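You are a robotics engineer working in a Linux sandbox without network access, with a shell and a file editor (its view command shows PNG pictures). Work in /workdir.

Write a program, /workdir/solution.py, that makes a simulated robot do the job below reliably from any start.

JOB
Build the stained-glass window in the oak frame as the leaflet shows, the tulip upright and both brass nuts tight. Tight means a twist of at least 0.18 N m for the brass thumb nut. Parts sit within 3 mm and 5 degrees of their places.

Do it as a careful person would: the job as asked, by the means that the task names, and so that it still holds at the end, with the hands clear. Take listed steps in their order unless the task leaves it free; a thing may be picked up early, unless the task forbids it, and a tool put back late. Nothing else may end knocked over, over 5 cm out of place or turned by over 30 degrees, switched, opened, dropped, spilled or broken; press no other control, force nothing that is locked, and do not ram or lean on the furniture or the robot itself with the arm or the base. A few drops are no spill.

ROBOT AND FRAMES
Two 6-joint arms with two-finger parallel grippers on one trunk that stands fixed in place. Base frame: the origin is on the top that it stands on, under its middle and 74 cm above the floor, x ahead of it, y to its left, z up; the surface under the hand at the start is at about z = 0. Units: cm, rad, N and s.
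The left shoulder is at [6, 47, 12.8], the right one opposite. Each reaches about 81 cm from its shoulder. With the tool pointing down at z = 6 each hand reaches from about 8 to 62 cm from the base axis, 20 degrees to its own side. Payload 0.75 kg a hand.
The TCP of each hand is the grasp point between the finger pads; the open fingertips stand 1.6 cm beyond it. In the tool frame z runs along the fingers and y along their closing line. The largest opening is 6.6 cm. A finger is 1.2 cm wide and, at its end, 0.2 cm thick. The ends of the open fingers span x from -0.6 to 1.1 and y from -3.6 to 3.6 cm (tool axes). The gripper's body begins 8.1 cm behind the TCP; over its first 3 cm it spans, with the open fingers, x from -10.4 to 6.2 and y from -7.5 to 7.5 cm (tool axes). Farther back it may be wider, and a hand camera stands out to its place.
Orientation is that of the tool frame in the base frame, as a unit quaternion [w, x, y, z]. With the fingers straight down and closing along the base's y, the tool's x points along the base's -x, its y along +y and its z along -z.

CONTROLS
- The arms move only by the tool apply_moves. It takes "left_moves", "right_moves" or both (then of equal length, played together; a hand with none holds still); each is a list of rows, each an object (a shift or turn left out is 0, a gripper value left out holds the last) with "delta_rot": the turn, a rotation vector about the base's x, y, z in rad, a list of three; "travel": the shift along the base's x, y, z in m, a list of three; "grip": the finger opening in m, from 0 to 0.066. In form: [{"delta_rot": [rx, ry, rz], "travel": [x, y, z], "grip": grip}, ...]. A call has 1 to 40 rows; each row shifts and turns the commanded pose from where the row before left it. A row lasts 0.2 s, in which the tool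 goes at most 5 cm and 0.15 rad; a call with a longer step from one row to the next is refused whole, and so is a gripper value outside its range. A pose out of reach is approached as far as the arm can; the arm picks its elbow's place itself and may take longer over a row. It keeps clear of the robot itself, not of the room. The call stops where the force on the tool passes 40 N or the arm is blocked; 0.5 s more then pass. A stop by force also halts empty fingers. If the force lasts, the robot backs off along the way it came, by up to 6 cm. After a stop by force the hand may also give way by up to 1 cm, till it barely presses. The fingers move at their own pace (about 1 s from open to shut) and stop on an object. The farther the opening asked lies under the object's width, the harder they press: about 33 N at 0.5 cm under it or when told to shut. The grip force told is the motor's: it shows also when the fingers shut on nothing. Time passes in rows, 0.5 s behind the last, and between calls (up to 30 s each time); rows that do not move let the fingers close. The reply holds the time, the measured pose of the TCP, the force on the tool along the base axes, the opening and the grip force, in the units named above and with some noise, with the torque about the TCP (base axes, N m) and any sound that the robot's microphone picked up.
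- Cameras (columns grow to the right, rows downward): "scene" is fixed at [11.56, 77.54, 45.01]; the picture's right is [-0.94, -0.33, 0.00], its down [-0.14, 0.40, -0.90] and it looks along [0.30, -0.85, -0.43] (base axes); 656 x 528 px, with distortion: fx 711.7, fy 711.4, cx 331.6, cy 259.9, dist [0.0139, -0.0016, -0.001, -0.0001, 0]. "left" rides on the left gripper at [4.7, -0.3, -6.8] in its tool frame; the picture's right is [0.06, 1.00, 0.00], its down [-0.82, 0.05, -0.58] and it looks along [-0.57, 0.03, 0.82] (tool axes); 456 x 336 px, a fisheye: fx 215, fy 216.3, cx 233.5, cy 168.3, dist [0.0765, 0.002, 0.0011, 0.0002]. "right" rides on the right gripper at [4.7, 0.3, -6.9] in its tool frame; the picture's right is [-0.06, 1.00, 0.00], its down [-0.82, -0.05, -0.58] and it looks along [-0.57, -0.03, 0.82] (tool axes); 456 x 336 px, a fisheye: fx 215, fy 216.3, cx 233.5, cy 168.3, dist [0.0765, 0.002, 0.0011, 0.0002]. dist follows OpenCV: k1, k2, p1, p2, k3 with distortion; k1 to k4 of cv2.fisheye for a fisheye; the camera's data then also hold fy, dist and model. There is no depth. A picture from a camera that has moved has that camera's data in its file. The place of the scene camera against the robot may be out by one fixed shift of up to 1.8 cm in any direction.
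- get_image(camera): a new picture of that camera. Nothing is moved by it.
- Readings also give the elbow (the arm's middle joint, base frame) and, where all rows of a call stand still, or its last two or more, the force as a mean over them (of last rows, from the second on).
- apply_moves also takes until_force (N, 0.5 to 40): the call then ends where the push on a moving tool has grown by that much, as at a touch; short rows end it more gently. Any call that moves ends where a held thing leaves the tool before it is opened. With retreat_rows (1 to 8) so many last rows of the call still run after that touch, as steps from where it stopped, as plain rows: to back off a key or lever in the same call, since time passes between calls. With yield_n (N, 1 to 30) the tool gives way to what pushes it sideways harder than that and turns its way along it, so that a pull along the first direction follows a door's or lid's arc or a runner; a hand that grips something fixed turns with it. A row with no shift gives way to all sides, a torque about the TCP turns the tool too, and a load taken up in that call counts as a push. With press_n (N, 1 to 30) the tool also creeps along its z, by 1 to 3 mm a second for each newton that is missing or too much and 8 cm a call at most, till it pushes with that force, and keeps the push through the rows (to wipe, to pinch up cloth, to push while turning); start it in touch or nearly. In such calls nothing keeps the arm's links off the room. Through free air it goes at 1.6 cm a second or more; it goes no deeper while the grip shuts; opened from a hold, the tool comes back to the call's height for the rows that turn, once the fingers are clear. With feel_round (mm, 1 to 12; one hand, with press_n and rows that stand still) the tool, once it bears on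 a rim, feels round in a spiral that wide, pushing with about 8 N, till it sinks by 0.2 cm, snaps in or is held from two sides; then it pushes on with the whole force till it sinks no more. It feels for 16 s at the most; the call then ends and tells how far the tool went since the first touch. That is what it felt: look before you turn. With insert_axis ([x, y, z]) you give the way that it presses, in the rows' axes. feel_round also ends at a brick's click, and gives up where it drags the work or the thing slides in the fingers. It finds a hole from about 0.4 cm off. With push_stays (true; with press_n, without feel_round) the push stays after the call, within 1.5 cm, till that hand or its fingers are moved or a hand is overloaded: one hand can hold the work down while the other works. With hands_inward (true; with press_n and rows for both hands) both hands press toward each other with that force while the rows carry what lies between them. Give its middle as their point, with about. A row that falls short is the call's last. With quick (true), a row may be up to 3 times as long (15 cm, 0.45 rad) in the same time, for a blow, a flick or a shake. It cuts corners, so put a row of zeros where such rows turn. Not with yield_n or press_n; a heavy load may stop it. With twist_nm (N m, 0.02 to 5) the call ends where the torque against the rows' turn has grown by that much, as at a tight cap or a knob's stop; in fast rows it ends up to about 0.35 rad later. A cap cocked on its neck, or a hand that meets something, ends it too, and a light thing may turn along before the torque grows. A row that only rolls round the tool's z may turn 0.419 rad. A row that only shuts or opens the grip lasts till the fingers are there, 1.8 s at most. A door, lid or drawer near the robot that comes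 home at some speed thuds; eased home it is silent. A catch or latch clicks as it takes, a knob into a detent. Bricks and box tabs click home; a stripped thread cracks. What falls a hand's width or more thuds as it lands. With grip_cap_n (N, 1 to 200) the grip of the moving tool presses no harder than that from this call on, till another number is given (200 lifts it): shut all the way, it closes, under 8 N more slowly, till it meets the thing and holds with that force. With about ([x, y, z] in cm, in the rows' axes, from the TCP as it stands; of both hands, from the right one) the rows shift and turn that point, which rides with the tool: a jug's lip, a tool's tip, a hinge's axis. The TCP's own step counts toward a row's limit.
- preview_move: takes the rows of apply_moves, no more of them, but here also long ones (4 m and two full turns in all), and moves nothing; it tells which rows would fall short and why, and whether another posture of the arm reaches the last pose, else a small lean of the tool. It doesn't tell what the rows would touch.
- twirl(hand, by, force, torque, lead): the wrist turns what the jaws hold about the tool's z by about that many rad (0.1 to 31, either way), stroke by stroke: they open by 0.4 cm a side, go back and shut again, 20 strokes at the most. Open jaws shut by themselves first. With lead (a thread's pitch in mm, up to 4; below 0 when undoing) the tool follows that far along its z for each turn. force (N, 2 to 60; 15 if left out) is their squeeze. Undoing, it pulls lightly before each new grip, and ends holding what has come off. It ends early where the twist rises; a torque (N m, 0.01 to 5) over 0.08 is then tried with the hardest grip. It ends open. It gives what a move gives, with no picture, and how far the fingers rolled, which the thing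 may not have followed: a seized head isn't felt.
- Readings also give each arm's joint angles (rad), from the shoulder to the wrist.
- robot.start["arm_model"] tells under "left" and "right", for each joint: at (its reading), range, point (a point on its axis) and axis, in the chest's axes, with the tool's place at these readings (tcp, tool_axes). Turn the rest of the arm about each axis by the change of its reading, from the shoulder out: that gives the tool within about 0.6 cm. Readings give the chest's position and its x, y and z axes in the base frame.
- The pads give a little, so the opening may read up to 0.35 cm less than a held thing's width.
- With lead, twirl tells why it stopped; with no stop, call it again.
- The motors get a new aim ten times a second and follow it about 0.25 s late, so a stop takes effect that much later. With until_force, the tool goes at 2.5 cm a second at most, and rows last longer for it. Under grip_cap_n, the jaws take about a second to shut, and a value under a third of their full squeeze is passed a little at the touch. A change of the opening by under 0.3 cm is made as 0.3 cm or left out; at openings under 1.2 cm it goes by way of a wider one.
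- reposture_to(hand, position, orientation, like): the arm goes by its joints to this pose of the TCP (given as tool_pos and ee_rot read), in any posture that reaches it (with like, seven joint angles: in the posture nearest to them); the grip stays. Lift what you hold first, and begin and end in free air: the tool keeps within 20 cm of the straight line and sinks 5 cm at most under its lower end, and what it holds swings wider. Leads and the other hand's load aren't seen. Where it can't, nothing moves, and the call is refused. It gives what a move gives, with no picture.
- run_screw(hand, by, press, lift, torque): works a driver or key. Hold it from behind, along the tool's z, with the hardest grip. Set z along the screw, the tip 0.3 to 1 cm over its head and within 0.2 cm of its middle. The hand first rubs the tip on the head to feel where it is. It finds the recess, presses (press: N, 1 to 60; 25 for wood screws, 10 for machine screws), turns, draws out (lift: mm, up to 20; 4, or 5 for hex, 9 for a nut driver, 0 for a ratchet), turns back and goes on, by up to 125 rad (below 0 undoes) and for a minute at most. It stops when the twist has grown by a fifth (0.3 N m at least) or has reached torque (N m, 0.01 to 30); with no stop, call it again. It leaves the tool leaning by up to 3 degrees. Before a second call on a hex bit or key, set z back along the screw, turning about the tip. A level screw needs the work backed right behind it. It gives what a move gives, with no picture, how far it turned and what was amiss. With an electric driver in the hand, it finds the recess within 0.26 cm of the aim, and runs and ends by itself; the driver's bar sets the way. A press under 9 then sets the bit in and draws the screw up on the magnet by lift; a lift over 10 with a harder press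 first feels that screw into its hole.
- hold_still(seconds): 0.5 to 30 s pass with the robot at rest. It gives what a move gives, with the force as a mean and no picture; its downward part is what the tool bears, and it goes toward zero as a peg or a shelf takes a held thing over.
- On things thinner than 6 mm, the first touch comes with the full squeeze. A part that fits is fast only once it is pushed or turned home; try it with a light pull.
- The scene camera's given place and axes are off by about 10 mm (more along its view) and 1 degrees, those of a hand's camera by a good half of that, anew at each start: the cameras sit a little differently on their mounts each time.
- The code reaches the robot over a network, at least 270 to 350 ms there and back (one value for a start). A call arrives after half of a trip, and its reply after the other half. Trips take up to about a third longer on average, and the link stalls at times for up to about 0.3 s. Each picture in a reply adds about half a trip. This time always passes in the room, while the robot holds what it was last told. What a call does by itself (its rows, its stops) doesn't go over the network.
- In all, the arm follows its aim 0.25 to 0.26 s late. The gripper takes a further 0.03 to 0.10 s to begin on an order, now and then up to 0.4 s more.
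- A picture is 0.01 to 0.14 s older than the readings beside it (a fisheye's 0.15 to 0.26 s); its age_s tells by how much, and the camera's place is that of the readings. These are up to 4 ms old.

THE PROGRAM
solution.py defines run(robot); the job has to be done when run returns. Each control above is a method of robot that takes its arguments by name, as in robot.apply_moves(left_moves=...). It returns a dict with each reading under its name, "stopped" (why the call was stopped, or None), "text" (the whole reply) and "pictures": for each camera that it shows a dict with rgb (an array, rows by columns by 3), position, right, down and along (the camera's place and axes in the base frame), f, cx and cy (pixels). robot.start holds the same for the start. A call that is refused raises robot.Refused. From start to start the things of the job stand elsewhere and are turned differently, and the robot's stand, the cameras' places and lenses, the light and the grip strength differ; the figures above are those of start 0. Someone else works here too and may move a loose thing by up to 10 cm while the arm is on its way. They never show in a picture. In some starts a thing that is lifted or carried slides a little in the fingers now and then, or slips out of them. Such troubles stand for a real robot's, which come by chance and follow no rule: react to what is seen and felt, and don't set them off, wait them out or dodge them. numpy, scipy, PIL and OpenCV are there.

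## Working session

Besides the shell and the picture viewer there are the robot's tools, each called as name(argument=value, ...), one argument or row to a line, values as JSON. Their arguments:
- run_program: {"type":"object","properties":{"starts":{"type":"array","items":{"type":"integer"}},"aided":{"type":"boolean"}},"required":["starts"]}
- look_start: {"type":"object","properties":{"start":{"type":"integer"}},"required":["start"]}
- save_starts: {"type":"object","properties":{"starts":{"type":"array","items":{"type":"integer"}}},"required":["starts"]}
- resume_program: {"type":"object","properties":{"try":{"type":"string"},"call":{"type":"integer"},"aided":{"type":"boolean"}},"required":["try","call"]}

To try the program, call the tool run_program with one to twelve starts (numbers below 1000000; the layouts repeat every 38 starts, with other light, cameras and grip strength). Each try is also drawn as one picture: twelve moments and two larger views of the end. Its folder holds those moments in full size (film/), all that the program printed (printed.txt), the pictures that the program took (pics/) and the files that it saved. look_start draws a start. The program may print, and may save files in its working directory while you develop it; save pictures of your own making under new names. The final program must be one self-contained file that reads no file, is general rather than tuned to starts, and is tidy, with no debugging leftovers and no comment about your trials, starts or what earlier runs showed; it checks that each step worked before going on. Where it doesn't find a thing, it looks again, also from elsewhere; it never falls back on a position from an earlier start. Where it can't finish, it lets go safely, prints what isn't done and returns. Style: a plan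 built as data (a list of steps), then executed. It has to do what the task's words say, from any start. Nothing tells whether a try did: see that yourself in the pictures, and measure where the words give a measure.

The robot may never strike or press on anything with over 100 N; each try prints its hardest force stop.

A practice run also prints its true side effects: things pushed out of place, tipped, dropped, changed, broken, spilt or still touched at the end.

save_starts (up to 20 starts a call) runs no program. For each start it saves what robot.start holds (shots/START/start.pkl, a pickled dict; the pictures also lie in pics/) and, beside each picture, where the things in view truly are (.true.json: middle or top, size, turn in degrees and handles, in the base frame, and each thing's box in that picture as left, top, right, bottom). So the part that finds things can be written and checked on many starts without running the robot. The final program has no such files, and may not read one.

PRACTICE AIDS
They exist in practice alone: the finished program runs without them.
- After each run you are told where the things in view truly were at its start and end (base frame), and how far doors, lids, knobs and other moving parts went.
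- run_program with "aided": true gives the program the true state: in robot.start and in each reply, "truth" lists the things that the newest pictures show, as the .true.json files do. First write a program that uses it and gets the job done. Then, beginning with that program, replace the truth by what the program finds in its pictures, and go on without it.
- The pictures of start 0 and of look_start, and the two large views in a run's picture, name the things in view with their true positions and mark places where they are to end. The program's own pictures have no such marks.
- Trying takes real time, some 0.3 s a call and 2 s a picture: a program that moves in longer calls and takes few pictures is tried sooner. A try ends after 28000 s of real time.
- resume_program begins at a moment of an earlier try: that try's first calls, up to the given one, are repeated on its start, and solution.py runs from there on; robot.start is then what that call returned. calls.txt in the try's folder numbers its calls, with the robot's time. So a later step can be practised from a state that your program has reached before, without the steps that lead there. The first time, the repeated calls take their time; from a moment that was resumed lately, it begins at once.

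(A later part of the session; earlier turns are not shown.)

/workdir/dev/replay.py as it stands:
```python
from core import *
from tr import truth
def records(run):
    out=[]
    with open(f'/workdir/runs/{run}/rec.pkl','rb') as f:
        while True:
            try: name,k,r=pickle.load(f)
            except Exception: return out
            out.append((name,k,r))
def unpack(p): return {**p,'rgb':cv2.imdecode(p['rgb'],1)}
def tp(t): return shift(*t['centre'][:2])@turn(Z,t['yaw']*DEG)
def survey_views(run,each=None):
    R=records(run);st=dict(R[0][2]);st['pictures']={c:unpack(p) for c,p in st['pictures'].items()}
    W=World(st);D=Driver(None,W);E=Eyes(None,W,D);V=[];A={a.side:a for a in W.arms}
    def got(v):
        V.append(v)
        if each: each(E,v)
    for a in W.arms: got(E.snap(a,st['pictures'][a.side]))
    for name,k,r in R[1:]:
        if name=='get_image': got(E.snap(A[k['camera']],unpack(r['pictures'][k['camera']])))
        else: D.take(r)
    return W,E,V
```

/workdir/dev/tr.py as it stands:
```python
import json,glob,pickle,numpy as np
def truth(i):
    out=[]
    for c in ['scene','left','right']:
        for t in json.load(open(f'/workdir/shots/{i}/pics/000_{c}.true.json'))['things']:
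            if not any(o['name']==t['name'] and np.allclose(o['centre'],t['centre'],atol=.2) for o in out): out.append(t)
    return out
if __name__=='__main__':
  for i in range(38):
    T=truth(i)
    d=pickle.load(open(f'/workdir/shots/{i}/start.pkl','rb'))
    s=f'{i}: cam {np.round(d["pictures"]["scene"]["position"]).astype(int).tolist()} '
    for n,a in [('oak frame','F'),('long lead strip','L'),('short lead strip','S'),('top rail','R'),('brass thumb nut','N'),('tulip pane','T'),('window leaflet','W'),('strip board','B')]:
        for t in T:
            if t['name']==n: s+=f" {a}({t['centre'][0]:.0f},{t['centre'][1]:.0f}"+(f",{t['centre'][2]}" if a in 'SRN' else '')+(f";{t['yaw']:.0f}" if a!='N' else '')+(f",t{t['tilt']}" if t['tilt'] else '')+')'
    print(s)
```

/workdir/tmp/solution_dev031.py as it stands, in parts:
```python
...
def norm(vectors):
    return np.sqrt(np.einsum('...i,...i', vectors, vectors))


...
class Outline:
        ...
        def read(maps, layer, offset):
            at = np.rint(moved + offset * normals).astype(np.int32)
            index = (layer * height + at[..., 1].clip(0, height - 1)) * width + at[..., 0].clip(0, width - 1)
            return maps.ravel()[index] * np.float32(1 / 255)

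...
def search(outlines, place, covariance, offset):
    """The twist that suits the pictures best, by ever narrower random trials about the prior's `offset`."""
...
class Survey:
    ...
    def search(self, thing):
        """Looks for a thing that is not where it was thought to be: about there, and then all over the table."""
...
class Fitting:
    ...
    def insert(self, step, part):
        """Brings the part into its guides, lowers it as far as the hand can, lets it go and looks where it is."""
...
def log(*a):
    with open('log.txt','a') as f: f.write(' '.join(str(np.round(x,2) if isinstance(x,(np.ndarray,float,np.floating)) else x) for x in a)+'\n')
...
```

View /workdir/runs/031_start693/film.png

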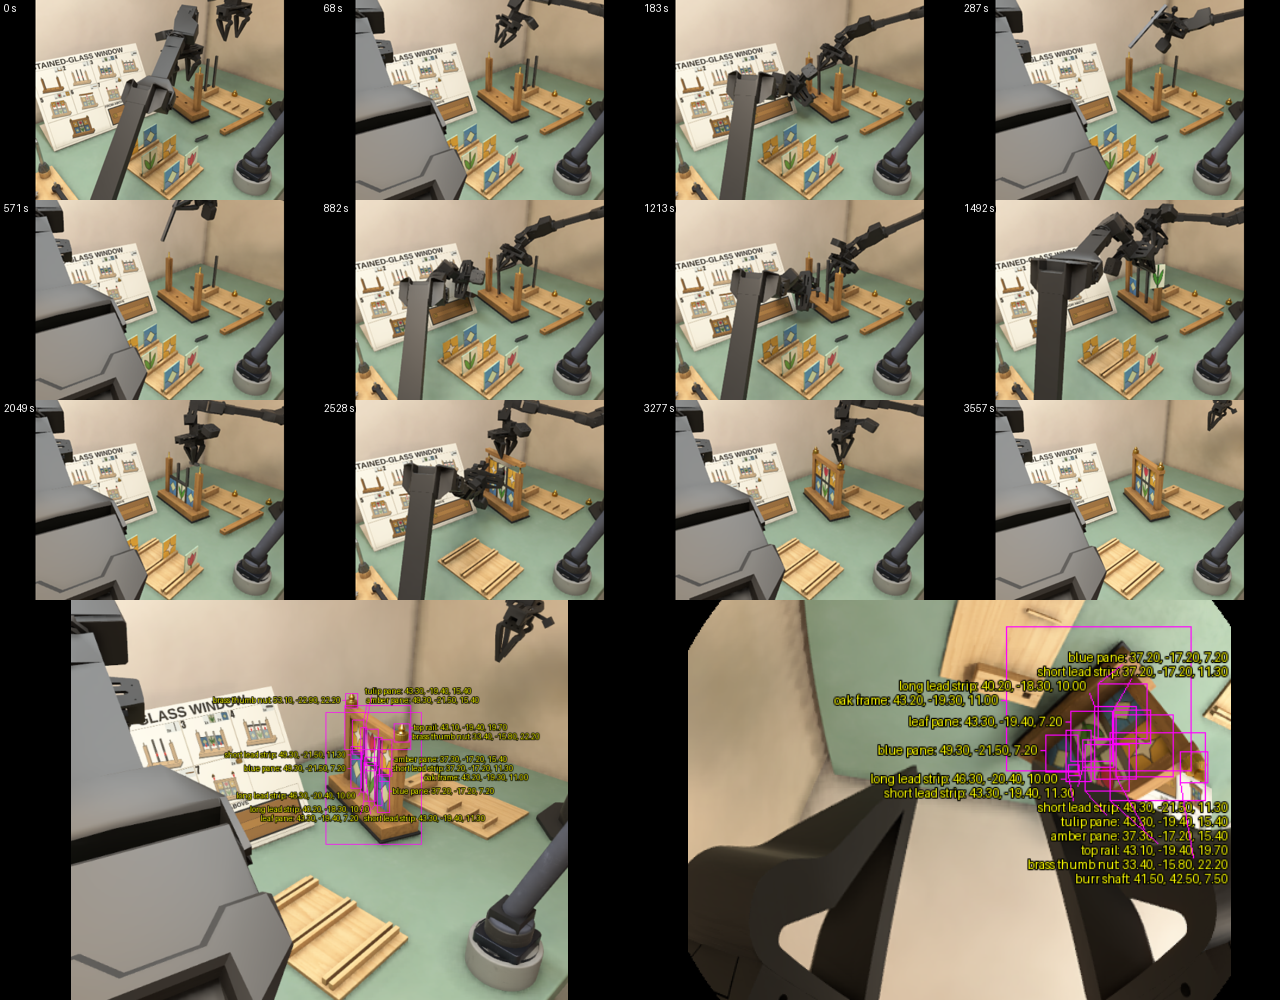

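```bash
cd /workdir; for s in 709 697 700 716 715 698; do echo "== $s"; grep -E "stroke" runs/031_start$s/log.txt | tail -14 | sed -e "s/'[^']*'//" -e 's/  stroke //' | cut -c1-150; done; cd dev; python3 - <<'E'
from core import *
from replay import records
for s,lo,hi in ((709,960,1000),(697,1010,1028),(700,778,797)):
    R=records(f'031_start{s}')
    for i in range(lo,hi):
        n,k,r=R[i]
        if n=='apply_moves' and 'twist_nm' in k: print(s,i,k['twist_nm'],r['right_wrist_torque'],r['right_ft_force'],(r['stopped'] or '')[:110])
E
```

```text
== 709
939 right lean 50 h 0.15 turned 40.34 False asked 40.0 [2.37, 32.8, 2.32, ] [(20.8, 172.0), (20.7, -106.0)]
944 right lean 50 h 0.14 turned 40.08 False asked 40.0 [2.35, 33.2, 2.32, ] [(20.8, 37.0), (20.7, -106.0)]
948 right lean 50 h 0.13 turned 39.63 False asked 40.0 [2.35, 33.2, 2.32, ] [(20.8, 37.0), (20.7, -106.0)]
952 right lean 50 h 0.12 turned 39.91 False asked 40.0 [2.35, 33.9, 2.32, ] [(20.8, 37.0), (20.7, -106.0)]
957 right lean 50 h 0.11 turned 40.0 False asked 40.0 [2.35, 33.4, 2.32, ] [(20.8, -100.0), (20.7, -106.0)]
961 right lean 50 h 0.1 turned 40.07 False asked 40.0 [2.37, 33.3, 2.32, ] [(20.8, -100.0), (20.7, -106.0)]
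965 right lean 50 h 0.09 turned 39.76 False asked 40.0 [2.35, 33.1, 2.32, ] [(20.8, -100.0), (20.7, -106.0)]
970 right lean 50 h 0.08 turned 39.89 False asked 40.0 [2.35, 33.0, 2.32, ] [(20.7, 126.0), (20.7, -106.0)]
974 right lean 50 h 0.07 turned 39.68 False asked 40.0 [2.35, 33.0, 2.32, ] [(20.7, 126.0), (20.7, -106.0)]
978 right lean 50 h 0.05 turned 1.46 True asked 40.0 [2.37, 33.1, 2.37, ] [(20.7, 126.0), (20.7, -106.0)]
983 right lean 50 h 0.05 turned 3.11 True asked 40.0 [2.35, 33.4, 2.35, ] [(20.7, 34.0), (20.7, -106.0)]
987 right lean 50 h 0.05 turned 40.09 False asked 40.0 [2.32, 32.2, 2.23, ] [(20.7, 34.0), (20.7, -106.0)]
991 right lean 51 h 0.04 turned 40.72 False asked 40.0 [2.3, 33.5, 2.14, ] [(20.7, 34.0), (20.7, -106.0)]
996 right lean 50 h 0.03 turned 6.81 True asked 40.0 [2.32, 32.8, 2.32, ] [(20.7, 22.0), (20.7, -110.0)]
== 697
934 right lean 40 h 0.23 turned 120.09 False asked 120.0 [2.49, 23.1, 2.34, ] [(20.9, 71.0), (20.7, -36.0)]
938 right lean 40 h 0.2 turned 119.78 False asked 120.0 [2.47, 22.6, 2.45, ] [(20.9, 71.0), (20.7, -36.0)]
942 right lean 40 h 0.17 turned 119.83 False asked 120.0 [2.51, 23.4, 2.51, ] [(20.9, 71.0), (20.7, -36.0)]
947 right lean 40 h 0.13 turned 120.13 False asked 120.0 [2.34, 22.9, 2.34, ] [(20.8, 79.0), (20.7, -36.0)]
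951 right lean 40 h 0.1 turned 119.89 False asked 120.0 [2.49, 23.1, 2.47, ] [(20.8, 79.0), (20.7, -36.0)]
955 right lean 40 h 0.07 turned 120.0 False asked 120.0 [2.51, 23.1, 2.49, ] [(20.8, 79.0), (20.7, -36.0)]
960 right lean 40 h 0.03 turned 120.35 False asked 120.0 [2.34, 23.2, 2.34, ] [(20.7, 84.0), (20.7, -36.0)]
964 right lean 40 h 0.0 turned 120.12 False asked 120.0 [2.45, 23.6, 2.26, ] [(20.7, 84.0), (20.7, -36.0)]
968 right lean 40 h 0 turned -0.18 True asked 120.0 [2.41, 23.3, 2.41, ] [(20.7, 84.0), (20.7, -36.0)]
973 right lean 41 h 0 turned 122.51 False asked 120.0 [2.45, 22.8, 0.82, ] [(20.7, -86.0), (20.7, -37.0)]
994 right lean 41 h 0 turned 102.57 False asked 120.0 [2.41, 23.1, 0.0, ] [(20.7, -89.0), (20.7, -40.0)]
1016 right lean 40 h 0 turned 2.67 True asked 130.0 [2.34, 22.6, 2.36, ] [(20.7, -95.0), (20.7, -45.0)]
1020 right lean 39 h 0 turned 36.96 True asked 130.0 [2.34, 23.1, 2.36, ] [(20.7, -95.0), (20.7, -45.0)]
1025 right lean 40 h 0 turned 1.09 True asked 130.0 [2.38, 22.7, 2.39, ] [(20.7, -131.0), (20.7, -46.0)]
== 700
738 right lean 50 h 0.33 turned 119.36 False asked 120.0 [2.42, 32.0, 2.41, ] [(20.7, -165.0), (21.0, -89.0)]
742 right lean 50 h 0.3 turned 119.67 False asked 120.0 [2.5, 31.6, 2.5, ] [(20.7, -165.0), (21.0, -89.0)]
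746 right lean 50 h 0.27 turned 119.98 False asked 120.0 [2.36, 32.0, 2.32, ] [(20.7, -165.0), (21.0, -89.0)]
751 right lean 50 h 0.23 turned 119.57 False asked 120.0 [2.41, 31.7, 2.4, ] [(20.7, -165.0), (20.9, -89.0)]
755 right lean 50 h 0.2 turned 119.81 False asked 120.0 [2.5, 32.6, 2.5, ] [(20.7, -165.0), (20.9, -89.0)]
759 right lean 50 h 0.17 turned 119.93 False asked 120.0 [2.41, 32.1, 2.32, ] [(20.7, -165.0), (20.9, -89.0)]
764 right lean 50 h 0.13 turned 119.93 False asked 120.0 [2.41, 32.2, 2.35, ] [(20.7, -165.0), (20.8, -89.0)]
768 right lean 50 h 0.1 turned 120.06 False asked 120.0 [2.5, 32.4, 2.5, ] [(20.7, -165.0), (20.8, -89.0)]
772 right lean 50 h 0.07 turned 119.76 False asked 120.0 [2.41, 32.4, 2.32, ] [(20.7, -165.0), (20.8, -89.0)]
777 right lean 50 h 0.03 turned 119.42 False asked 120.0 [2.43, 32.1, 2.42, ] [(20.7, -165.0), (20.7, -88.0)]
781 right lean 49 h 0.0 turned 27.29 True asked 120.0 [2.49, 31.6, 2.34, ] [(20.7, -165.0), (20.7, -88.0)]
785 right lean 50 h 0 turned 121.06 False asked 120.0 [2.48, 32.4, 1.95, ] [(20.7, -165.0), (20.7, -88.0)]
790 right lean 50 h 0 turned -0.42 True asked 120.0 [2.48, 31.5, 2.48, ] [(20.7, -168.0), (20.7, 137.0)]
794 right lean 50 h 0 turned 35.84 True asked 120.0 [2.48, 31.9, 2.33, ] [(20.7, -168.0), (20.7, 137.0)]
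== 716
719 right lean 50 h 0.31 turned 129.96 False asked 130.0 [2.35, 32.4, 2.34, ] [(21.0, 87.0), (20.7, 15.0)]
723 right lean 50 h 0.28 turned 129.96 False asked 130.0 [2.37, 32.4, 2.34, ] [(21.0, 87.0), (20.7, 15.0)]
727 right lean 50 h 0.24 turned 129.96 False asked 130.0 [2.35, 32.2, 2.34, ] [(21.0, 87.0), (20.7, 15.0)]
732 right lean 50 h 0.2 turned 129.34 False asked 130.0 [2.34, 32.1, 2.34, ] [(20.9, 41.0), (20.7, 15.0)]
736 right lean 50 h 0.17 turned 129.88 False asked 130.0 [2.32, 32.0, 2.32, ] [(20.9, 41.0), (20.7, 15.0)]
740 right lean 50 h 0.13 turned 130.33 False asked 130.0 [2.34, 32.2, 2.32, ] [(20.9, 41.0), (20.7, 15.0)]
745 right lean 50 h 0.09 turned 129.93 False asked 130.0 [2.34, 32.2, 2.34, ] [(20.8, -6.0), (20.7, 15.0)]
749 right lean 50 h 0.06 turned 129.88 False asked 130.0 [2.34, 31.8, 2.32, ] [(20.8, -6.0), (20.7, 15.0)]
753 right lean 50 h 0.02 turned 36.23 True asked 130.0 [2.34, 31.7, 2.34, ] [(20.8, -6.0), (20.7, 15.0)]
758 right lean 50 h 0.01 turned 56.05 True asked 130.0 [2.4, 32.0, 2.11, ] [(20.7, 45.0), (20.7, 15.0)]
778 right lean 41 h 0 turned 122.23 False asked 120.0 [2.43, 31.8, 0.77, ] [(20.7, 40.0), (20.7, 11.0)]
798 right lean 30 h 0 turned 29.85 True asked 110.0 [2.5, 32.6, 2.35, ] [(20.7, 35.0), (20.7, 8.0)]
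802 right lean 30 h 0 turned 31.5 True asked 110.0 [2.46, 32.4, 2.37, ] [(20.7, 35.0), (20.7, 8.0)]
807 right lean 30 h 0 turned 32.25 True asked 110.0 [2.5, 32.5, 2.35, ] [(20.7, 34.0), (20.7, 8.0)]
== 715
918 right lean 10 h 0.47 turned 160.31 False asked 160.0 [2.48, 32.8, 2.48, ] [(20.7, 125.0), (21.2, -88.0)]
922 right lean 10 h 0.42 turned 159.57 False asked 160.0 [2.31, 32.7, 2.31, ] [(20.7, 125.0), (21.2, -88.0)]
927 right lean 10 h 0.38 turned 160.02 False asked 160.0 [2.48, 33.1, 2.48, ] [(20.7, 125.0), (21.1, 160.0)]
931 right lean 10 h 0.33 turned 160.04 False asked 160.0 [2.38, 33.7, 2.31, ] [(20.7, 125.0), (21.1, 160.0)]
935 right lean 10 h 0.29 turned 159.81 False asked 160.0 [2.48, 32.9, 2.48, ] [(20.7, 125.0), (21.1, 160.0)]
940 right lean 10 h 0.24 turned 159.55 False asked 160.0 [2.33, 33.1, 2.31, ] [(20.7, 125.0), (21.0, 44.0)]
944 right lean 10 h 0.2 turned 159.9 False asked 160.0 [2.48, 33.4, 2.48, ] [(20.7, 125.0), (21.0, 44.0)]
948 right lean 10 h 0.16 turned 160.14 False asked 160.0 [2.4, 32.9, 2.31, ] [(20.7, 125.0), (21.0, 44.0)]
953 right lean 10 h 0.11 turned 159.9 False asked 160.0 [2.48, 32.4, 2.48, ] [(20.7, 125.0), (20.8, -67.0)]
957 right lean 10 h 0.07 turned 159.51 False asked 160.0 [2.35, 32.7, 2.31, ] [(20.7, 125.0), (20.8, -67.0)]
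961 right lean 10 h 0.02 turned 159.1 False asked 160.0 [2.48, 33.4, 2.48, ] [(20.7, 125.0), (20.8, -67.0)]
966 right lean 10 h 0 turned 10.63 True asked 160.0 [2.35, 33.0, 2.31, ] [(20.7, 124.0), (20.7, 179.0)]
970 right lean 10 h 0 turned 19.82 True asked 160.0 [2.43, 33.0, 2.33, ] [(20.7, 124.0), (20.7, 179.0)]
974 right lean 9 h 0 turned 20.36 True asked 160.0 [2.48, 33.1, 2.33, ] [(20.7, 124.0), (20.7, 179.0)]
== 698
720 right lean 10 h 0.55 turned 179.61 False asked 180.0 [2.49, 32.8, 2.49, ] [(20.7, 136.0), (21.3, 133.0)]
725 right lean 10 h 0.5 turned 179.98 False asked 180.0 [2.49, 33.2, 2.49, ] [(20.7, 136.0), (21.2, 136.0)]
729 right lean 10 h 0.45 turned 179.61 False asked 180.0 [2.49, 32.6, 2.49, ] [(20.7, 136.0), (21.2, 136.0)]
733 right lean 10 h 0.4 turned 179.98 False asked 180.0 [2.49, 33.0, 2.46, ] [(20.7, 136.0), (21.2, 136.0)]
738 right lean 10 h 0.35 turned 179.87 False asked 180.0 [2.46, 33.3, 2.4, ] [(20.7, 136.0), (21.1, -38.0)]
742 right lean 10 h 0.3 turned 179.87 False asked 180.0 [2.4, 33.2, 2.34, ] [(20.7, 136.0), (21.1, -38.0)]
746 right lean 10 h 0.25 turned 179.98 False asked 180.0 [2.34, 33.2, 2.34, ] [(20.7, 136.0), (21.1, -38.0)]
751 right lean 10 h 0.2 turned 180.32 False asked 180.0 [2.34, 32.9, 2.34, ] [(20.7, 136.0), (20.9, 155.0)]
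755 right lean 10 h 0.15 turned 180.23 False asked 180.0 [2.34, 33.2, 2.34, ] [(20.7, 136.0), (20.9, 155.0)]
759 right lean 10 h 0.1 turned 179.49 False asked 180.0 [2.34, 32.9, 2.34, ] [(20.7, 136.0), (20.9, 155.0)]
764 right lean 10 h 0.05 turned 179.26 False asked 180.0 [2.34, 33.2, 2.34, ] [(20.7, 136.0), (20.8, -24.0)]
768 right lean 10 h 0.0 turned 35.7 True asked 180.0 [2.34, 33.3, 2.34, ] [(20.7, 136.0), (20.8, -24.0)]
772 right lean 10 h 0 turned -1.72 True asked 180.0 [2.4, 32.9, 2.4, ] [(20.7, 136.0), (20.8, -24.0)]
777 right lean 10 h 0 turned 2.33 True asked 180.0 [2.4, 33.0, 2.43, ] [(20.7, 136.0), (20.7, 117.0)]
709 960 0.22 [0.25, -0.05, 0.11] [-5.3, -7.8, -3.2] 
709 964 0.22 [0.31, -0.03, 0.12] [-10.4, -11.6, -3.8] 
709 969 0.22 [0.28, 0.0, 0.15] [-6.8, -8.0, -3.8] 
709 973 0.22 [0.2, -0.03, 0.21] [-7.6, -9.2, -3.8] 
709 977 0.22 [0.18, -0.14, 0.01] [-5.0, -3.3, -6.1] stopped in row 3 (right hand): the torque grew by the amount asked; the commanded pose is now the measured one
709 982 0.33 [0.12, -0.15, 0.06] [-6.2, -4.0, -4.2] stopped in row 4 (right hand): the torque grew by the amount asked; the commanded pose is now the measured one
709 986 0.33 [0.2, -0.17, 0.26] [-0.4, -7.3, -5.6] 
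709 990 0.22 [0.18, -0.11, 0.31] [-0.4, -6.2, -3.6] 
709 995 0.22 [0.11, -0.18, -0.02] [-3.9, -2.4, -2.8] stopped in row 5 (right hand): the torque grew by the amount asked; the commanded pose is now the measured one
697 1015 0.22 [0.02, -0.13, -0.16] [-5.3, -1.7, 1.0] stopped in row 3 (right hand): the torque grew by the amount asked; the commanded pose is now the measured one
697 1019 0.33 [0.01, -0.12, -0.22] [-4.4, -3.0, 0.3] stopped in row 10 (right hand): the torque grew by the amount asked; the commanded pose is now the measured on
697 1024 0.33 [0.03, -0.14, -0.16] [-5.7, -2.7, -2.0] stopped in row 4 (right hand): the torque grew by the amount asked; the commanded pose is now the measured one
700 780 0.22 [-0.05, -0.15, -0.23] [-4.4, -1.5, 0.0] stopped in row 8 (right hand): the torque grew by the amount asked; the commanded pose is now the measured one
700 784 0.33 [-0.09, 0.11, 0.2] [0.0, -7.1, -0.1] 
700 789 0.22 [0.15, -0.11, -0.17] [-6.6, -4.3, -0.9] stopped in row 3 (right hand): the torque grew by the amount asked; the commanded pose is now the measured one
700 793 0.33 [0.08, -0.21, -0.2] [-1.8, -0.9, -0.3] stopped in row 8 (right hand): the torque grew by the amount asked; the commanded pose is now the measured one
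```

```bash
cd /workdir; python3 - <<'E'
import re,glob
# nut yaw relative to the frame, from the first torque stop on
import sys;sys.path.insert(0,'dev')
E
cd dev; cat > nt.py <<'E'
from core import *
from replay import records
for d in sorted(glob.glob('/workdir/runs/031_*')):
    run=os.path.basename(d);R=records(run);txt=open(d+'/log.txt').read()
    a=int(re.search(r'CK (\d+) 13 ',txt)[1]) if (re:=__import__('re')) else 0
    for lo,hi in ((int(re.search(r'CK (\d+) 12 ',txt)[1]),a),(a,len(R))):
        S=[(int(m[1]),int(m[2]),float(m[3]),m[4]) for m in re.finditer(r'stroke (\d+) \w+ lean (\d+) h \S+ turned (\S+) (\w+)',txt) if lo<int(m[1])<=hi]
        first=next(k for k,s in enumerate(S) if s[3]=='True');c0=S[max(first-3,0)][0]-3;out=[];u=-1 if lo!=a else 1
        for i in range(c0,hi):
            n,k,r=R[i]
            if n=='get_image':
                T=r.get('truth') or [];N=[t for t in T if 'nut' in t['name'] and t['centre'][2]>20];F=[t for t in T if t['name']=='top rail']
                if N and F:
                    P=R[c0][2];h=[h for h in('left','right')];tp=min((np.array(R[c0+1][2].get(x+'_tool_pos',R[c0][2].get(x+'_tool_pos'))) for x in h),key=lambda p:abs(p[2]-22.5))
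                    t=min(N,key=lambda t:norm(t['centre'][:2]-tp[:2]))
                    if norm(t['centre'][:2]-tp[:2])<5: out.append('<%d>'%((t['yaw']-F[0]['yaw'])%360))
            s=[s for s in S if s[0]==i]
            if s: out.append('%d%s'%(s[0][2],'!' if s[0][3]=='True' else ''))
        print(run[-3:],'lean',S[-1][1],' '.join(out))
E
python3 nt.py
```

```text
Traceback (most recent call last):
  File "/workdir/dev/nt.py", line 1, in <module>
    from core import *
  File "/workdir/dev/core.py", line 4, in <module>
    for _f in sorted(glob.glob('/workdir/src/*.py')): exec(compile(open(_f).read(),_f,'exec'))
                                                      ~~~~^^^^^^^^^^^^^^^^^^^^^^^^^^^^^^^^^^^^
  File "/workdir/src/10_geometry.py", line 15, in <module>
    from scipy.linalg import block_diag
    from ._cythonized_array_utils import *
  File "scipy/linalg/_cythonized_array_utils.pyx", line 11, in init scipy.linalg._cythonized_array_utils
    from scipy._lib._array_api import (Array, array_namespace, is_lazy_array,
                                       is_numpy, is_marray, xp_result_device,
                                       xp_size, xp_result_type)
    from scipy._lib.array_api_compat import (
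    ...<11 lines>...
    )
    from numpy import *  # noqa: F403  # pyright: ignore[reportWildcardImportFromLibrary]
    ^^^^^^^^^^^^^^^^^^^
  File "<frozen importlib._bootstrap>", line 1418, in _handle_fromlist
  File "<frozen importlib._bootstrap>", line 1420, in _handle_fromlist
    import numpy.f2py as f2py
    from . import diagnose, f2py2e
    from . import (
    ...<8 lines>...
    )
    from .crackfortran import markoutercomma
    from pathlib import Path
    from ._local import *
    import ntpath
  File "<frozen importlib._bootstrap>", line 1360, in _find_and_load
  File "<frozen importlib._bootstrap>", line 1331, in _find_and_load_unlocked
  File "<frozen importlib._bootstrap>", line 935, in _load_unlocked
  File "<frozen importlib._bootstrap>", line 1176, in exec_module
  File "<frozen ntpath>", line 172, in <module>
  File "/workdir/dev/nt.py", line 15, in <module>
    t=min(N,key=lambda t:norm(t['centre'][:2]-tp[:2]))
  File "/workdir/dev/nt.py", line 15, in <lambda>
    t=min(N,key=lambda t:norm(t['centre'][:2]-tp[:2]))
                         ^^^^
NameError: name 'norm' is not defined
```

```bash
cd /workdir/dev; mv nt.py nutturn.py; rm -f __pycache__/nt.*; python3 nutturn.py
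```

```text
688 lean 0 179 179 <158> 179 15! 19! <317> 23! <313>
688 lean 10 179 179 <233> 178 2! 3! <50> 4! <49> <49>
690 lean 10 109 109 109 <276> 12! 17! 18! <250> <250>
690 lean 39 130 <200> 129 130 102! <186> 130 72 131 <103> 80 13! 13! <94> 23! <81> <81>
691 lean 40 130 <339> 130 129 84! <339> 129 16! 29! <262> <262>
691 lean 30 89 89 <239> 89 17! 27! <120> 29! <120> <120>
693 lean 30 139 142 <163> 142 <162> <162> <162> <162> 18! 102! <77> 19! <77>
693 lean 1 179 179 <108> 179 21! 23! <265> 58 26! <265> <265>
697 lean 0 179 179 <333> 179 12! 92 <141> 64! 86 16! <137> <137>
697 lean 40 120 <258> 120 120 0! <88> 122 <88> <88> <88> <88> 102 <88> <88> <88> <88> 2! 36! <52> 1! <51> <51>
698 lean 30 100 100 <297> 100 94! 8! <93> 10! <93>
698 lean 10 180 179 <293> 179 35! -1! <74> 2! <73> <73>
700 lean 0 179 179 <52> 179 26! 38! <195> -2! <194>
700 lean 50 120 119 <271> 119 27! 121 <140> 0! 35! <140> <140>
709 lean 10 159 <163> 159 160 147! <64> 14! 15! <63> <63>
709 lean 50 39 <296> 39 39 1! <204> 3! 40 40 <195> 6! <195> <195>
712 lean 0 179 179 <293> 179 13! 20! <91> 24! <88>
712 lean 1 179 179 <158> 179 17! 21! <315> 24! <315> <315>
715 lean 30 80 80 <221> 80 1! 1! <129> 0! <128>
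715 lean 9 159 159 159 <183> 10! 19! 20! <168> <168> <168> <168>
716 lean 0 179 179 <52> 179 29! 37! <194> -3! <194>
716 lean 30 130 <174> 129 129 36! <225> 56! <224> <224> <224> <224> 122 <222> <222> <222> <222> 29! 31! <221> 32! <220> <220>
```

```bash
cd /workdir; grep -E "stroke|TROUBLE|reach|SEARCH|found|oak frame" runs/031_start693/log.txt | awk '$2>1080 && $2<1190 || /TROUBLE 11/' | sed -e "s/'[^']*'//" | cut -c1-150; echo; grep -E "stroke|TROUBLE|reach|SEARCH|found|oak frame" runs/031_start690/log.txt | awk '$2>1025 && $2<1085' | sed -e "s/'[^']*'//" | cut -c1-150; cd dev; python3 - <<'E'
from core import *
from replay import records
for s,lo,hi in ((693,1130,1190),(697,945,1028),(690,1035,1082),(715,815,848)):
    R=records(f'031_start{s}');h='left' if s==690 else 'right'
    for i in range(lo,hi):
        n,k,r=R[i]
        if n=='apply_moves' and 'twist_nm' in k: print(s,i,k['twist_nm'],r[h+'_wrist_torque'],r[h+'_ft_force'],r[h+'_tool_pos'],r[h+'_grip_width'],(r['stopped'] or '')[:18],len(k[h+'_moves']))
E
grep -n "NUT" ../src/35_kinds.py ../src/20_shapes.py | cut -c1-220
```

```text
  stroke 1081 right lean 50 h 0.6 turned 139.36 False asked 140.0 [2.33, 28.2, 2.33, ] [(21.3, 166.0)]
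  stroke 1085 right lean 50 h 0.56 turned 139.81 False asked 140.0 [2.33, 28.4, 2.33, ] [(21.3, 166.0)]
  stroke 1090 right lean 50 h 0.52 turned 139.18 False asked 140.0 [2.33, 27.7, 2.33, ] [(21.2, -109.0)]
  stroke 1094 right lean 50 h 0.48 turned 139.62 False asked 140.0 [2.33, 28.0, 2.33, ] [(21.2, -109.0)]
  stroke 1098 right lean 50 h 0.45 turned 140.06 False asked 140.0 [2.33, 28.4, 2.33, ] [(21.2, -109.0)]
  stroke 1103 right lean 50 h 0.41 turned 139.64 False asked 140.0 [2.36, 28.1, 2.33, ] [(21.1, -155.0)]
  stroke 1107 right lean 50 h 0.37 turned 139.86 False asked 140.0 [2.36, 28.1, 2.33, ] [(21.1, -155.0)]
  stroke 1111 right lean 50 h 0.33 turned 139.83 False asked 140.0 [2.33, 28.1, 2.33, ] [(21.1, -155.0)]
  stroke 1116 right lean 50 h 0.29 turned 140.15 False asked 140.0 [2.36, 27.8, 2.33, ] [(21.0, 160.0)]
  stroke 1120 right lean 50 h 0.25 turned 140.08 False asked 140.0 [2.33, 28.3, 2.33, ] [(21.0, 160.0)]
  stroke 1124 right lean 50 h 0.21 turned 139.72 False asked 140.0 [2.33, 27.8, 2.33, ] [(21.0, 160.0)]
  stroke 1129 right lean 50 h 0.17 turned 140.34 False asked 140.0 [2.36, 28.3, 2.33, ] [(20.9, 115.0)]
  stroke 1133 right lean 50 h 0.13 turned 139.79 False asked 140.0 [2.33, 28.3, 2.33, ] [(20.9, 115.0)]
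  stroke 1137 right lean 50 h 0.1 turned 140.31 False asked 140.0 [2.33, 27.5, 2.33, ] [(20.9, 115.0)]
  stroke 1142 right lean 50 h 0.06 turned 140.2 False asked 140.0 [2.33, 28.2, 2.33, ] [(20.8, 69.0)]
  stroke 1146 right lean 50 h 0.02 turned 139.55 False asked 140.0 [2.36, 28.2, 2.33, ] [(20.8, 69.0)]
  stroke 1150 right lean 51 h 0 turned 142.02 False asked 140.0 [2.33, 27.7, 0.78, ] [(20.8, 69.0)]
    TRUTH 1151 oak frame [ 43.3 -18.2  11. ] -16.0 0
  stroke 1155 right lean 51 h 0 turned 142.25 False asked 140.0 [2.48, 27.7, 0.74, ] [(20.7, 147.0)]
TROUBLE 1159 the fingers missed the nut
 SEARCH 1159 oak frame [ 44.14 -18.13  10.95]
    TRUTH 1163 oak frame [ 43.3 -19.2  11. ] -19.0 0
 found 1166 [ 43.79 -18.97  10.96] [-0.  0.  1.]
  reach 1166 brass nut [ 53.75 -22.3   22.19] right w 2.56 open 4.2 cost 0.0 askew [0. 0. 0.] misses 1
  stroke 1177 right lean 30 h 0 turned 18.07 True asked 140.0 [2.48, 27.8, 2.36, ] [(20.7, 143.0)]
  stroke 1181 right lean 30 h 0 turned 102.51 True asked 140.0 [2.51, 27.8, 2.36, ] [(20.7, 143.0)]
  stroke 1186 right lean 30 h 0 turned 19.71 True asked 140.0 [2.42, 27.7, 2.39, ] [(20.7, 58.0)]
  reach 1189 brass nut [ 33.3  -41.87   2.34] right w 2.56 open 4.6 cost 3.89 askew [0. 0. 0.] misses 0

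  stroke 1027 left lean 40 h 0.2 turned 130.32 False asked 130.0 [2.38, 33.2, 2.34, ] [(20.7, 89.0), (20.9, 85.0)]
  stroke 1031 left lean 40 h 0.17 turned 130.46 False asked 130.0 [2.38, 32.9, 2.34, ] [(20.7, 89.0), (20.9, 85.0)]
  stroke 1035 left lean 40 h 0.13 turned 130.09 False asked 130.0 [2.34, 33.1, 2.34, ] [(20.7, 89.0), (20.9, 85.0)]
  stroke 1040 left lean 40 h 0.09 turned 129.96 False asked 130.0 [2.34, 32.8, 2.34, ] [(20.7, 89.0), (20.8, 39.0)]
  stroke 1044 left lean 40 h 0.06 turned 130.61 False asked 130.0 [2.38, 33.1, 2.34, ] [(20.7, 89.0), (20.8, 39.0)]
  stroke 1048 left lean 41 h 0.02 turned 102.27 True asked 130.0 [2.34, 33.1, 2.34, ] [(20.7, 89.0), (20.8, 39.0)]
  stroke 1053 left lean 40 h 0 turned 130.74 False asked 130.0 [2.38, 33.1, 0.79, ] [(20.7, 89.0), (20.7, 25.0)]
  stroke 1057 left lean 42 h 0 turned 72.7 False asked 130.0 [2.48, 33.1, 0.0, ] [(20.7, 89.0), (20.7, 25.0)]
  stroke 1061 left lean 41 h 0 turned 131.48 False asked 130.0 [2.52, 32.9, 0.0, ] [(20.7, 89.0), (20.7, 25.0)]
  stroke 1066 left lean 42 h 0 turned 80.76 False asked 130.0 [2.3, 32.8, 0.0, ] [(20.7, 89.0), (20.7, -58.0)]
  stroke 1070 left lean 40 h 0 turned 13.34 True asked 130.0 [2.38, 33.1, 2.34, ] [(20.7, 89.0), (20.7, -58.0)]
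  stroke 1074 left lean 40 h 0 turned 13.34 True asked 130.0 [2.38, 32.9, 2.34, ] [(20.7, 89.0), (20.7, -58.0)]
  stroke 1079 left lean 39 h 0 turned 23.17 True asked 130.0 [2.45, 32.9, 2.34, ] [(20.7, 90.0), (20.7, -67.0)]
693 1132 0.22 [0.15, -0.1, 0.17] [-5.0, -7.1, -0.5] [53.69, -20.13, 22.28] 2.33  29
693 1136 0.22 [0.27, -0.08, 0.14] [-8.3, -9.4, -0.2] [53.7, -20.08, 22.32] 2.33  28
693 1141 0.22 [0.25, -0.04, 0.2] [-5.9, -8.0, 0.0] [53.77, -20.18, 22.15] 2.33  29
693 1145 0.22 [0.14, -0.03, 0.2] [-5.7, -8.1, 0.1] [53.79, -20.16, 22.27] 2.33  29
693 1149 0.22 [0.09, -0.08, 0.24] [-3.9, -12.9, -1.6] [54.95, -22.5, 22.84] 0.78  28
693 1154 0.22 [0.13, -0.01, 0.27] [-5.7, -11.3, 1.2] [54.81, -23.99, 22.9] 0.74  29
693 1176 0.22 [0.0, -0.18, -0.49] [-5.8, -0.2, -2.1] [53.19, -23.33, 22.88] 2.36 stopped in row 7 ( 25
693 1180 0.33 [-0.09, 0.14, -0.16] [3.0, 3.2, 5.5] [53.08, -23.26, 22.11] 2.36 stopped in row 19  26
693 1185 0.33 [0.05, -0.12, 0.01] [-5.5, -0.5, 0.7] [53.32, -22.83, 22.71] 2.39 stopped in row 6 ( 25
697 946 0.22 [0.29, -0.09, 0.16] [-5.9, -8.7, -3.1] [44.66, -4.98, 23.3] 2.34  23
697 950 0.22 [0.28, -0.02, 0.14] [-6.2, -12.7, -0.5] [44.74, -4.97, 23.14] 2.47  22
697 954 0.22 [0.25, 0.02, 0.15] [-6.3, -11.2, -1.8] [44.68, -4.96, 23.19] 2.49  23
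697 959 0.22 [0.29, 0.06, 0.14] [-6.2, -10.8, -1.7] [44.79, -4.98, 23.3] 2.34  23
697 963 0.22 [0.09, -0.06, 0.26] [0.9, -7.5, -4.5] [45.61, -5.41, 23.14] 2.26  23
697 967 0.22 [0.04, -0.15, -0.05] [-8.2, -3.3, -4.7] [44.52, -4.93, 22.18] 2.41 stopped in row 3 ( 23
697 972 0.33 [0.11, -0.05, 0.14] [2.2, -10.5, -1.2] [46.71, -6.81, 23.45] 0.82  23
697 993 0.22 [-0.11, -0.01, -0.06] [0.9, 0.9, 0.1] [47.36, -8.49, 23.78] 0.0 stopped in row 18  23
697 1015 0.22 [0.02, -0.13, -0.16] [-5.3, -1.7, 1.0] [44.93, -8.31, 22.17] 2.36 stopped in row 3 ( 24
697 1019 0.33 [0.01, -0.12, -0.22] [-4.4, -3.0, 0.3] [44.91, -8.47, 21.83] 2.36 stopped in row 10  25
697 1024 0.33 [0.03, -0.14, -0.16] [-5.7, -2.7, -2.0] [44.86, -8.32, 21.86] 2.39 stopped in row 4 ( 25
690 1039 0.22 [-0.1, -0.28, 0.2] [-8.9, 7.3, -0.9] [37.78, 0.74, 23.18] 2.34  24
690 1043 0.22 [-0.26, -0.32, 0.2] [-11.2, 12.1, 0.4] [37.82, 0.7, 23.16] 2.34  25
690 1047 0.22 [0.1, 0.03, -0.05] [4.3, -3.4, 6.2] [37.79, 0.41, 23.02] 2.34 stopped in row 19  25
690 1052 0.33 [-0.13, -0.21, 0.18] [-9.3, 3.1, -3.0] [36.62, -0.11, 23.41] 0.79  24
690 1056 0.22 [0.21, 0.11, -0.04] [0.7, -2.8, 2.6] [38.19, 0.58, 23.49] 0.0 stopped in row 14  25
690 1060 0.22 [0.21, 0.01, -0.18] [8.3, -10.6, 5.7] [36.25, -0.52, 23.78] 0.0 stopped in row 22  24
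690 1065 0.22 [0.21, 0.09, -0.1] [5.2, -7.3, 4.9] [37.87, 0.48, 23.49] 0.0 stopped in row 15  24
690 1069 0.22 [-0.1, -0.03, -0.12] [-1.4, 6.3, -0.6] [38.09, 1.2, 22.09] 2.34 stopped in row 5 ( 24
690 1073 0.33 [-0.08, -0.02, -0.19] [-1.8, 5.9, -5.4] [38.05, 1.23, 22.1] 2.34 stopped in row 6 ( 25
690 1078 0.33 [-0.11, 0.01, -0.25] [-1.7, 6.0, 0.0] [37.79, 1.21, 22.08] 2.34 stopped in row 7 ( 25
715 819 0.22 [-0.2, 0.3, 0.06] [3.9, 9.7, 2.4] [14.11, -5.83, 22.85] 2.48  16
715 823 0.22 [-0.18, 0.25, 0.07] [3.2, 9.7, 2.0] [14.12, -5.83, 22.73] 2.41  16
715 827 0.22 [0.05, 0.2, 0.04] [1.8, 6.9, -1.4] [14.12, -5.8, 22.79] 2.31  16
715 832 0.22 [-0.05, 0.32, 0.2] [3.6, 10.4, 1.8] [14.06, -5.73, 22.76] 2.35  16
715 836 0.22 [0.13, -0.02, -0.21] [-3.1, -5.2, -2.1] [14.42, -5.3, 22.59] 2.47 stopped in row 4 ( 16
715 840 0.33 [0.08, 0.0, -0.18] [-2.8, -3.3, -5.2] [14.4, -5.29, 22.34] 2.4 stopped in row 4 ( 16
715 845 0.33 [0.17, -0.04, -0.14] [-3.1, -3.6, -2.9] [14.56, -5.26, 22.38] 2.38 stopped in row 3 ( 16
../src/35_kinds.py:66:NUT = Kind(
```

```bash
cd /workdir/dev; cat > nutsum.py <<'E'
from core import *
from replay import records
import re
for d in sorted(sum((glob.glob(f'/workdir/runs/{g}_*') for g in sys.argv[1].split(',')),[])):
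    run=os.path.basename(d);txt=open(d+'/log.txt').read()
    cks=[int(m[1]) for m in re.finditer(r"CK (\d+) \(1[23], 'screw'\)",txt)]
    if not cks: continue
    R=records(run);a=re.search(r'CK (\d+) 13 ',txt);a=int(a[1]) if a else len(R)
    for lo,hi in ((cks[0],a),(min([c for c in cks if c>a] or [len(R)]),len(R))):
        S={int(m[1]):(m[2],int(m[3]),float(m[4]),m[5]) for m in re.finditer(r'stroke (\d+) (\w+) lean (\d+) h \S+ turned (\S+) (\w+)',txt) if lo<int(m[1])<=hi}
        if not S: continue
        i0=min(S);h=S[i0][0];tp=np.array(R[i0][2][h+'_tool_pos']);tot=0;pend=0;last=None;tz=[];tail=[];stopped=False
        for i in range(lo-3,hi):
            n,k,r=R[i]
            if n=='get_image':
                T=r.get('truth') or [];N=[t for t in T if 'nut' in t['name'] and t['centre'][2]>20 and norm(t['centre'][:2]-tp[:2])<6];F=[t for t in T if t['name']=='top rail']
                if N and F:
                    y=N[0]['yaw']-F[0]['yaw']
                    if last is not None:
                        dy=(last-y)%360;dy+=360*round((pend-dy)/360-(0.2 if stopped or tot+pend>2150 else 0));tot+=dy if abs(dy)<2000 else 0
                        if pend and tot>1750: tail.append('<%d>'%tot)
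                    last=y;pend=0
            if i in S:
                pend+=S[i][2];stopped|=S[i][3]=='True';rr=R[i-1][2];tz.append(rr[S[i][0]+'_wrist_torque'][2])
                if tot+pend>1750: tail.append('%d%s(%.2f)'%(S[i][2],'!'*(S[i][3]=='True'),tz[-1]))
        print(run,'lean',S[max(S)][1],'TOTAL',tot,'tz0 %.2f'%np.median(tz[:8]),' '.join(tail[-12:]))
E
python3 nutsum.py 031,026
```

```text
026_start661 lean 10 TOTAL 2178.0 tz0 0.08 180(0.11) 179(0.05) <1991> 178(0.26) 1!(-0.24) 5!(-0.20) <2176> 7!(-0.06) <2178>
026_start661 lean 20 TOTAL 2180.0 tz0 0.11 159(0.01) 159(0.12) 137!(-0.02) <2177> 94(-0.01) 0!(-0.19) 1!(-0.26) <2180>
026_start667 lean 50 TOTAL 2173.0 tz0 0.13 <2170> 69(0.17) 69(0.18) 68(0.21) <2172> 69(0.16) 0!(-0.09) 68(0.23) <2173> 1!(-0.10) 1!(0.05) <2173>
026_start667 lean 0 TOTAL 2177.0 tz0 0.02 179(0.05) 179(0.00) <1984> 178(0.13) 7!(-0.31) 13!(-0.02) <2176> 15!(0.00) <2177>
026_start671 lean 10 TOTAL 2216.0 tz0 0.06 149(0.08) 149(0.08) 149(0.07) <2085> 144!(-0.10) 11!(-0.24) 12!(-0.14) <2216>
026_start671 lean 51 TOTAL 2194.0 tz0 0.15 51(0.14) 51(0.12) 50(0.08) <1925> 50(0.12) 50(0.14) 51(0.14) <2099> 51(0.11) 50(0.22) 51(0.21) <2195>
026_start672 lean 10 TOTAL 2195.0 tz0 0.04 179(0.05) 179(0.06) <1981> 179(0.06) 20!(-0.20) 32!(-0.11) <2191> 34!(-0.35) <2195>
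026_start672 lean 1 TOTAL 2198.0 tz0 0.02 179(-0.01) 179(0.03) <1960> 179(0.05) 48!(-0.23) 8!(-0.44) <2195> 11!(-0.35) <2198>
026_start676 lean 0 TOTAL 2193.0 tz0 0.04 179(0.02) 179(0.06) <1956> 179(0.03) 44!(-0.21) 8!(-0.26) <2190> 11!(-0.22) <2193>
026_start676 lean 1 TOTAL 2180.0 tz0 0.03 179(0.02) 179(0.01) <1983> 179(0.13) 13!(-0.22) 15!(-0.19) <2178> 17!(-0.25) <2180>
026_start680 lean 0 TOTAL 2183.0 tz0 0.03 179(0.03) 179(0.04) <1974> 179(0.05) 47!(-0.13) 3!(-0.35) <2180> 6!(-0.37) <2183>
026_start680 lean 1 TOTAL 2183.0 tz0 0.04 179(0.07) 179(0.04) <1978> 179(0.10) 12!(-0.25) 23!(-0.23) <2181> 25!(-0.20) <2183>
026_start681 lean 0 TOTAL 2182.0 tz0 0.06 179(0.03) 179(0.06) <1995> 177!(-0.01) 4!(-0.23) 6!(-0.34) <2182>
026_start681 lean 39 TOTAL 2183.0 tz0 0.16 110(0.16) 110(0.15) <1907> 110(0.17) 110(0.16) 65!(-0.10) <2176> 27!(-0.02) 27!(0.02) <2183>
026_start682 lean 9 TOTAL 2182.0 tz0 0.06 179(0.03) 179(0.07) <1965> 179(0.06) 16!(-0.15) 31!(-0.19) <2175> 39!(-0.04) <2182>
026_start682 lean 40 TOTAL 2239.0 tz0 0.17 <1831> 79(0.19) 80(0.15) 80(0.16) <2061> 79(0.16) 21!(-0.12) 78(0.39) <2236> 40!(-0.09) 42!(-0.07) <2239>
031_start688 lean 0 TOTAL 2184.0 tz0 0.04 179(0.05) 179(0.03) <1979> 179(0.10) 15!(-0.21) 19!(-0.42) <2180> 23!(-0.37) <2184>
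031_start688 lean 10 TOTAL 2180.0 tz0 0.08 179(0.09) 179(0.06) <1996> 178(0.34) 2!(-0.28) 3!(-0.24) <2179> 4!(-0.34) <2180>
031_start690 lean 10 TOTAL 2250.0 tz0 0.04 110(0.07) 109(0.06) <1891> 109(0.04) 109(0.00) 109(0.09) <2224> 12!(-0.07) 17!(-0.40) 18!(-0.18) <2250>
031_start690 lean 39 TOTAL 2342.0 tz0 0.19 102!(-0.05) <2237> 130(0.18) 72(-0.04) 131(-0.18) <2320> 80(-0.10) 13!(-0.12) 13!(-0.19) <2329> 23!(-0.25) <2342>
031_start691 lean 40 TOTAL 2308.0 tz0 0.16 130(0.17) <1871> 130(0.14) 129(0.12) 84!(-0.17) <2231> 129(0.17) 16!(-0.11) 29!(-0.12) <2308>
031_start691 lean 30 TOTAL 2182.0 tz0 0.11 89(0.09) <1792> 89(0.08) 89(0.10) 89(0.08) <2063> 89(0.08) 17!(-0.34) 27!(-0.34) <2182> 29!(-0.15) <2182>
031_start693 lean 30 TOTAL 2260.0 tz0 0.18 <1897> 140(0.20) 139(0.20) 142(0.24) <2174> 142(0.27) <2175> 18!(-0.49) 102!(-0.16) <2260> 19!(0.01) <2260>
031_start693 lean 1 TOTAL 2180.0 tz0 0.04 179(0.03) 179(0.02) <1977> 179(0.03) 21!(-0.09) 23!(-0.14) <2180> 58(-0.05) 26!(-0.05) <2180>
031_start697 lean 0 TOTAL 2181.0 tz0 0.04 179(0.04) 179(0.02) <1985> 179(0.16) 12!(-0.19) 92(-0.03) <2177> 64!(-0.03) 86(-0.01) 16!(-0.12) <2181>
031_start697 lean 40 TOTAL 2232.0 tz0 0.16 120(0.26) 0!(-0.05) <2195> 122(0.14) <2195> 102(-0.06) <2195> 2!(-0.16) 36!(-0.22) <2231> 1!(-0.16) <2232>
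031_start698 lean 30 TOTAL 2178.0 tz0 0.12 100(0.07) 100(0.09) 100(0.12) <1974> 100(0.09) 94!(-0.32) 8!(-0.40) <2178> 10!(-0.29) <2178>
031_start698 lean 10 TOTAL 2177.0 tz0 0.07 180(0.04) 179(0.03) <1957> 179(0.03) 35!(-0.45) -1!(0.03) <2176> 2!(-0.09) <2177>
031_start700 lean 0 TOTAL 2181.0 tz0 0.01 179(-0.02) 179(0.04) <1963> 179(-0.01) 26!(-0.22) 38!(-0.42) <2180> -2!(0.02) <2181>
031_start700 lean 50 TOTAL 2182.0 tz0 0.20 119(0.20) 120(0.22) 119(0.19) <2051> 119(0.29) 27!(-0.23) 121(0.20) <2182> 0!(-0.17) 35!(-0.20) <2182>
031_start709 lean 10 TOTAL 2195.0 tz0 0.08 159(0.01) 160(0.11) 147!(-0.40) <2194> 14!(-0.24) 15!(-0.12) <2195>
031_start709 lean 50 TOTAL 2182.0 tz0 0.13 39(0.12) <2081> 39(0.15) 39(0.21) 1!(0.01) <2173> 3!(0.06) 40(0.26) 40(0.31) <2182> 6!(-0.02) <2182>
031_start712 lean 0 TOTAL 2184.0 tz0 0.04 179(0.06) 179(0.05) <1979> 179(0.12) 13!(-0.25) 20!(-0.40) <2181> 24!(-0.33) <2184>
031_start712 lean 1 TOTAL 2182.0 tz0 0.04 179(0.06) 179(0.03) <1979> 179(0.08) 17!(-0.34) 21!(-0.33) <2182> 24!(-0.04) <2182>
031_start715 lean 30 TOTAL 2191.0 tz0 0.08 80(0.04) <1857> 80(0.06) 80(0.07) 80(0.04) <2098> 80(0.20) 1!(-0.21) 1!(-0.18) <2190> 0!(-0.14) <2191>
031_start715 lean 9 TOTAL 2232.0 tz0 0.06 160(-0.03) 159(0.03) 159(0.11) 159(0.12) <2217> 10!(-0.27) 19!(-0.19) 20!(-0.32) <2232>
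031_start716 lean 0 TOTAL 2197.0 tz0 0.04 179(0.03) 179(0.03) <1979> 179(0.05) 29!(-0.32) 37!(-0.37) <2197> -3!(0.03) <2197>
031_start716 lean 30 TOTAL 2182.0 tz0 0.17 129(0.17) 36!(-0.10) <2177> 56!(-0.19) <2178> 122(0.16) <2180> 29!(-0.06) 31!(-0.03) <2181> 32!(-0.01) <2182>
```

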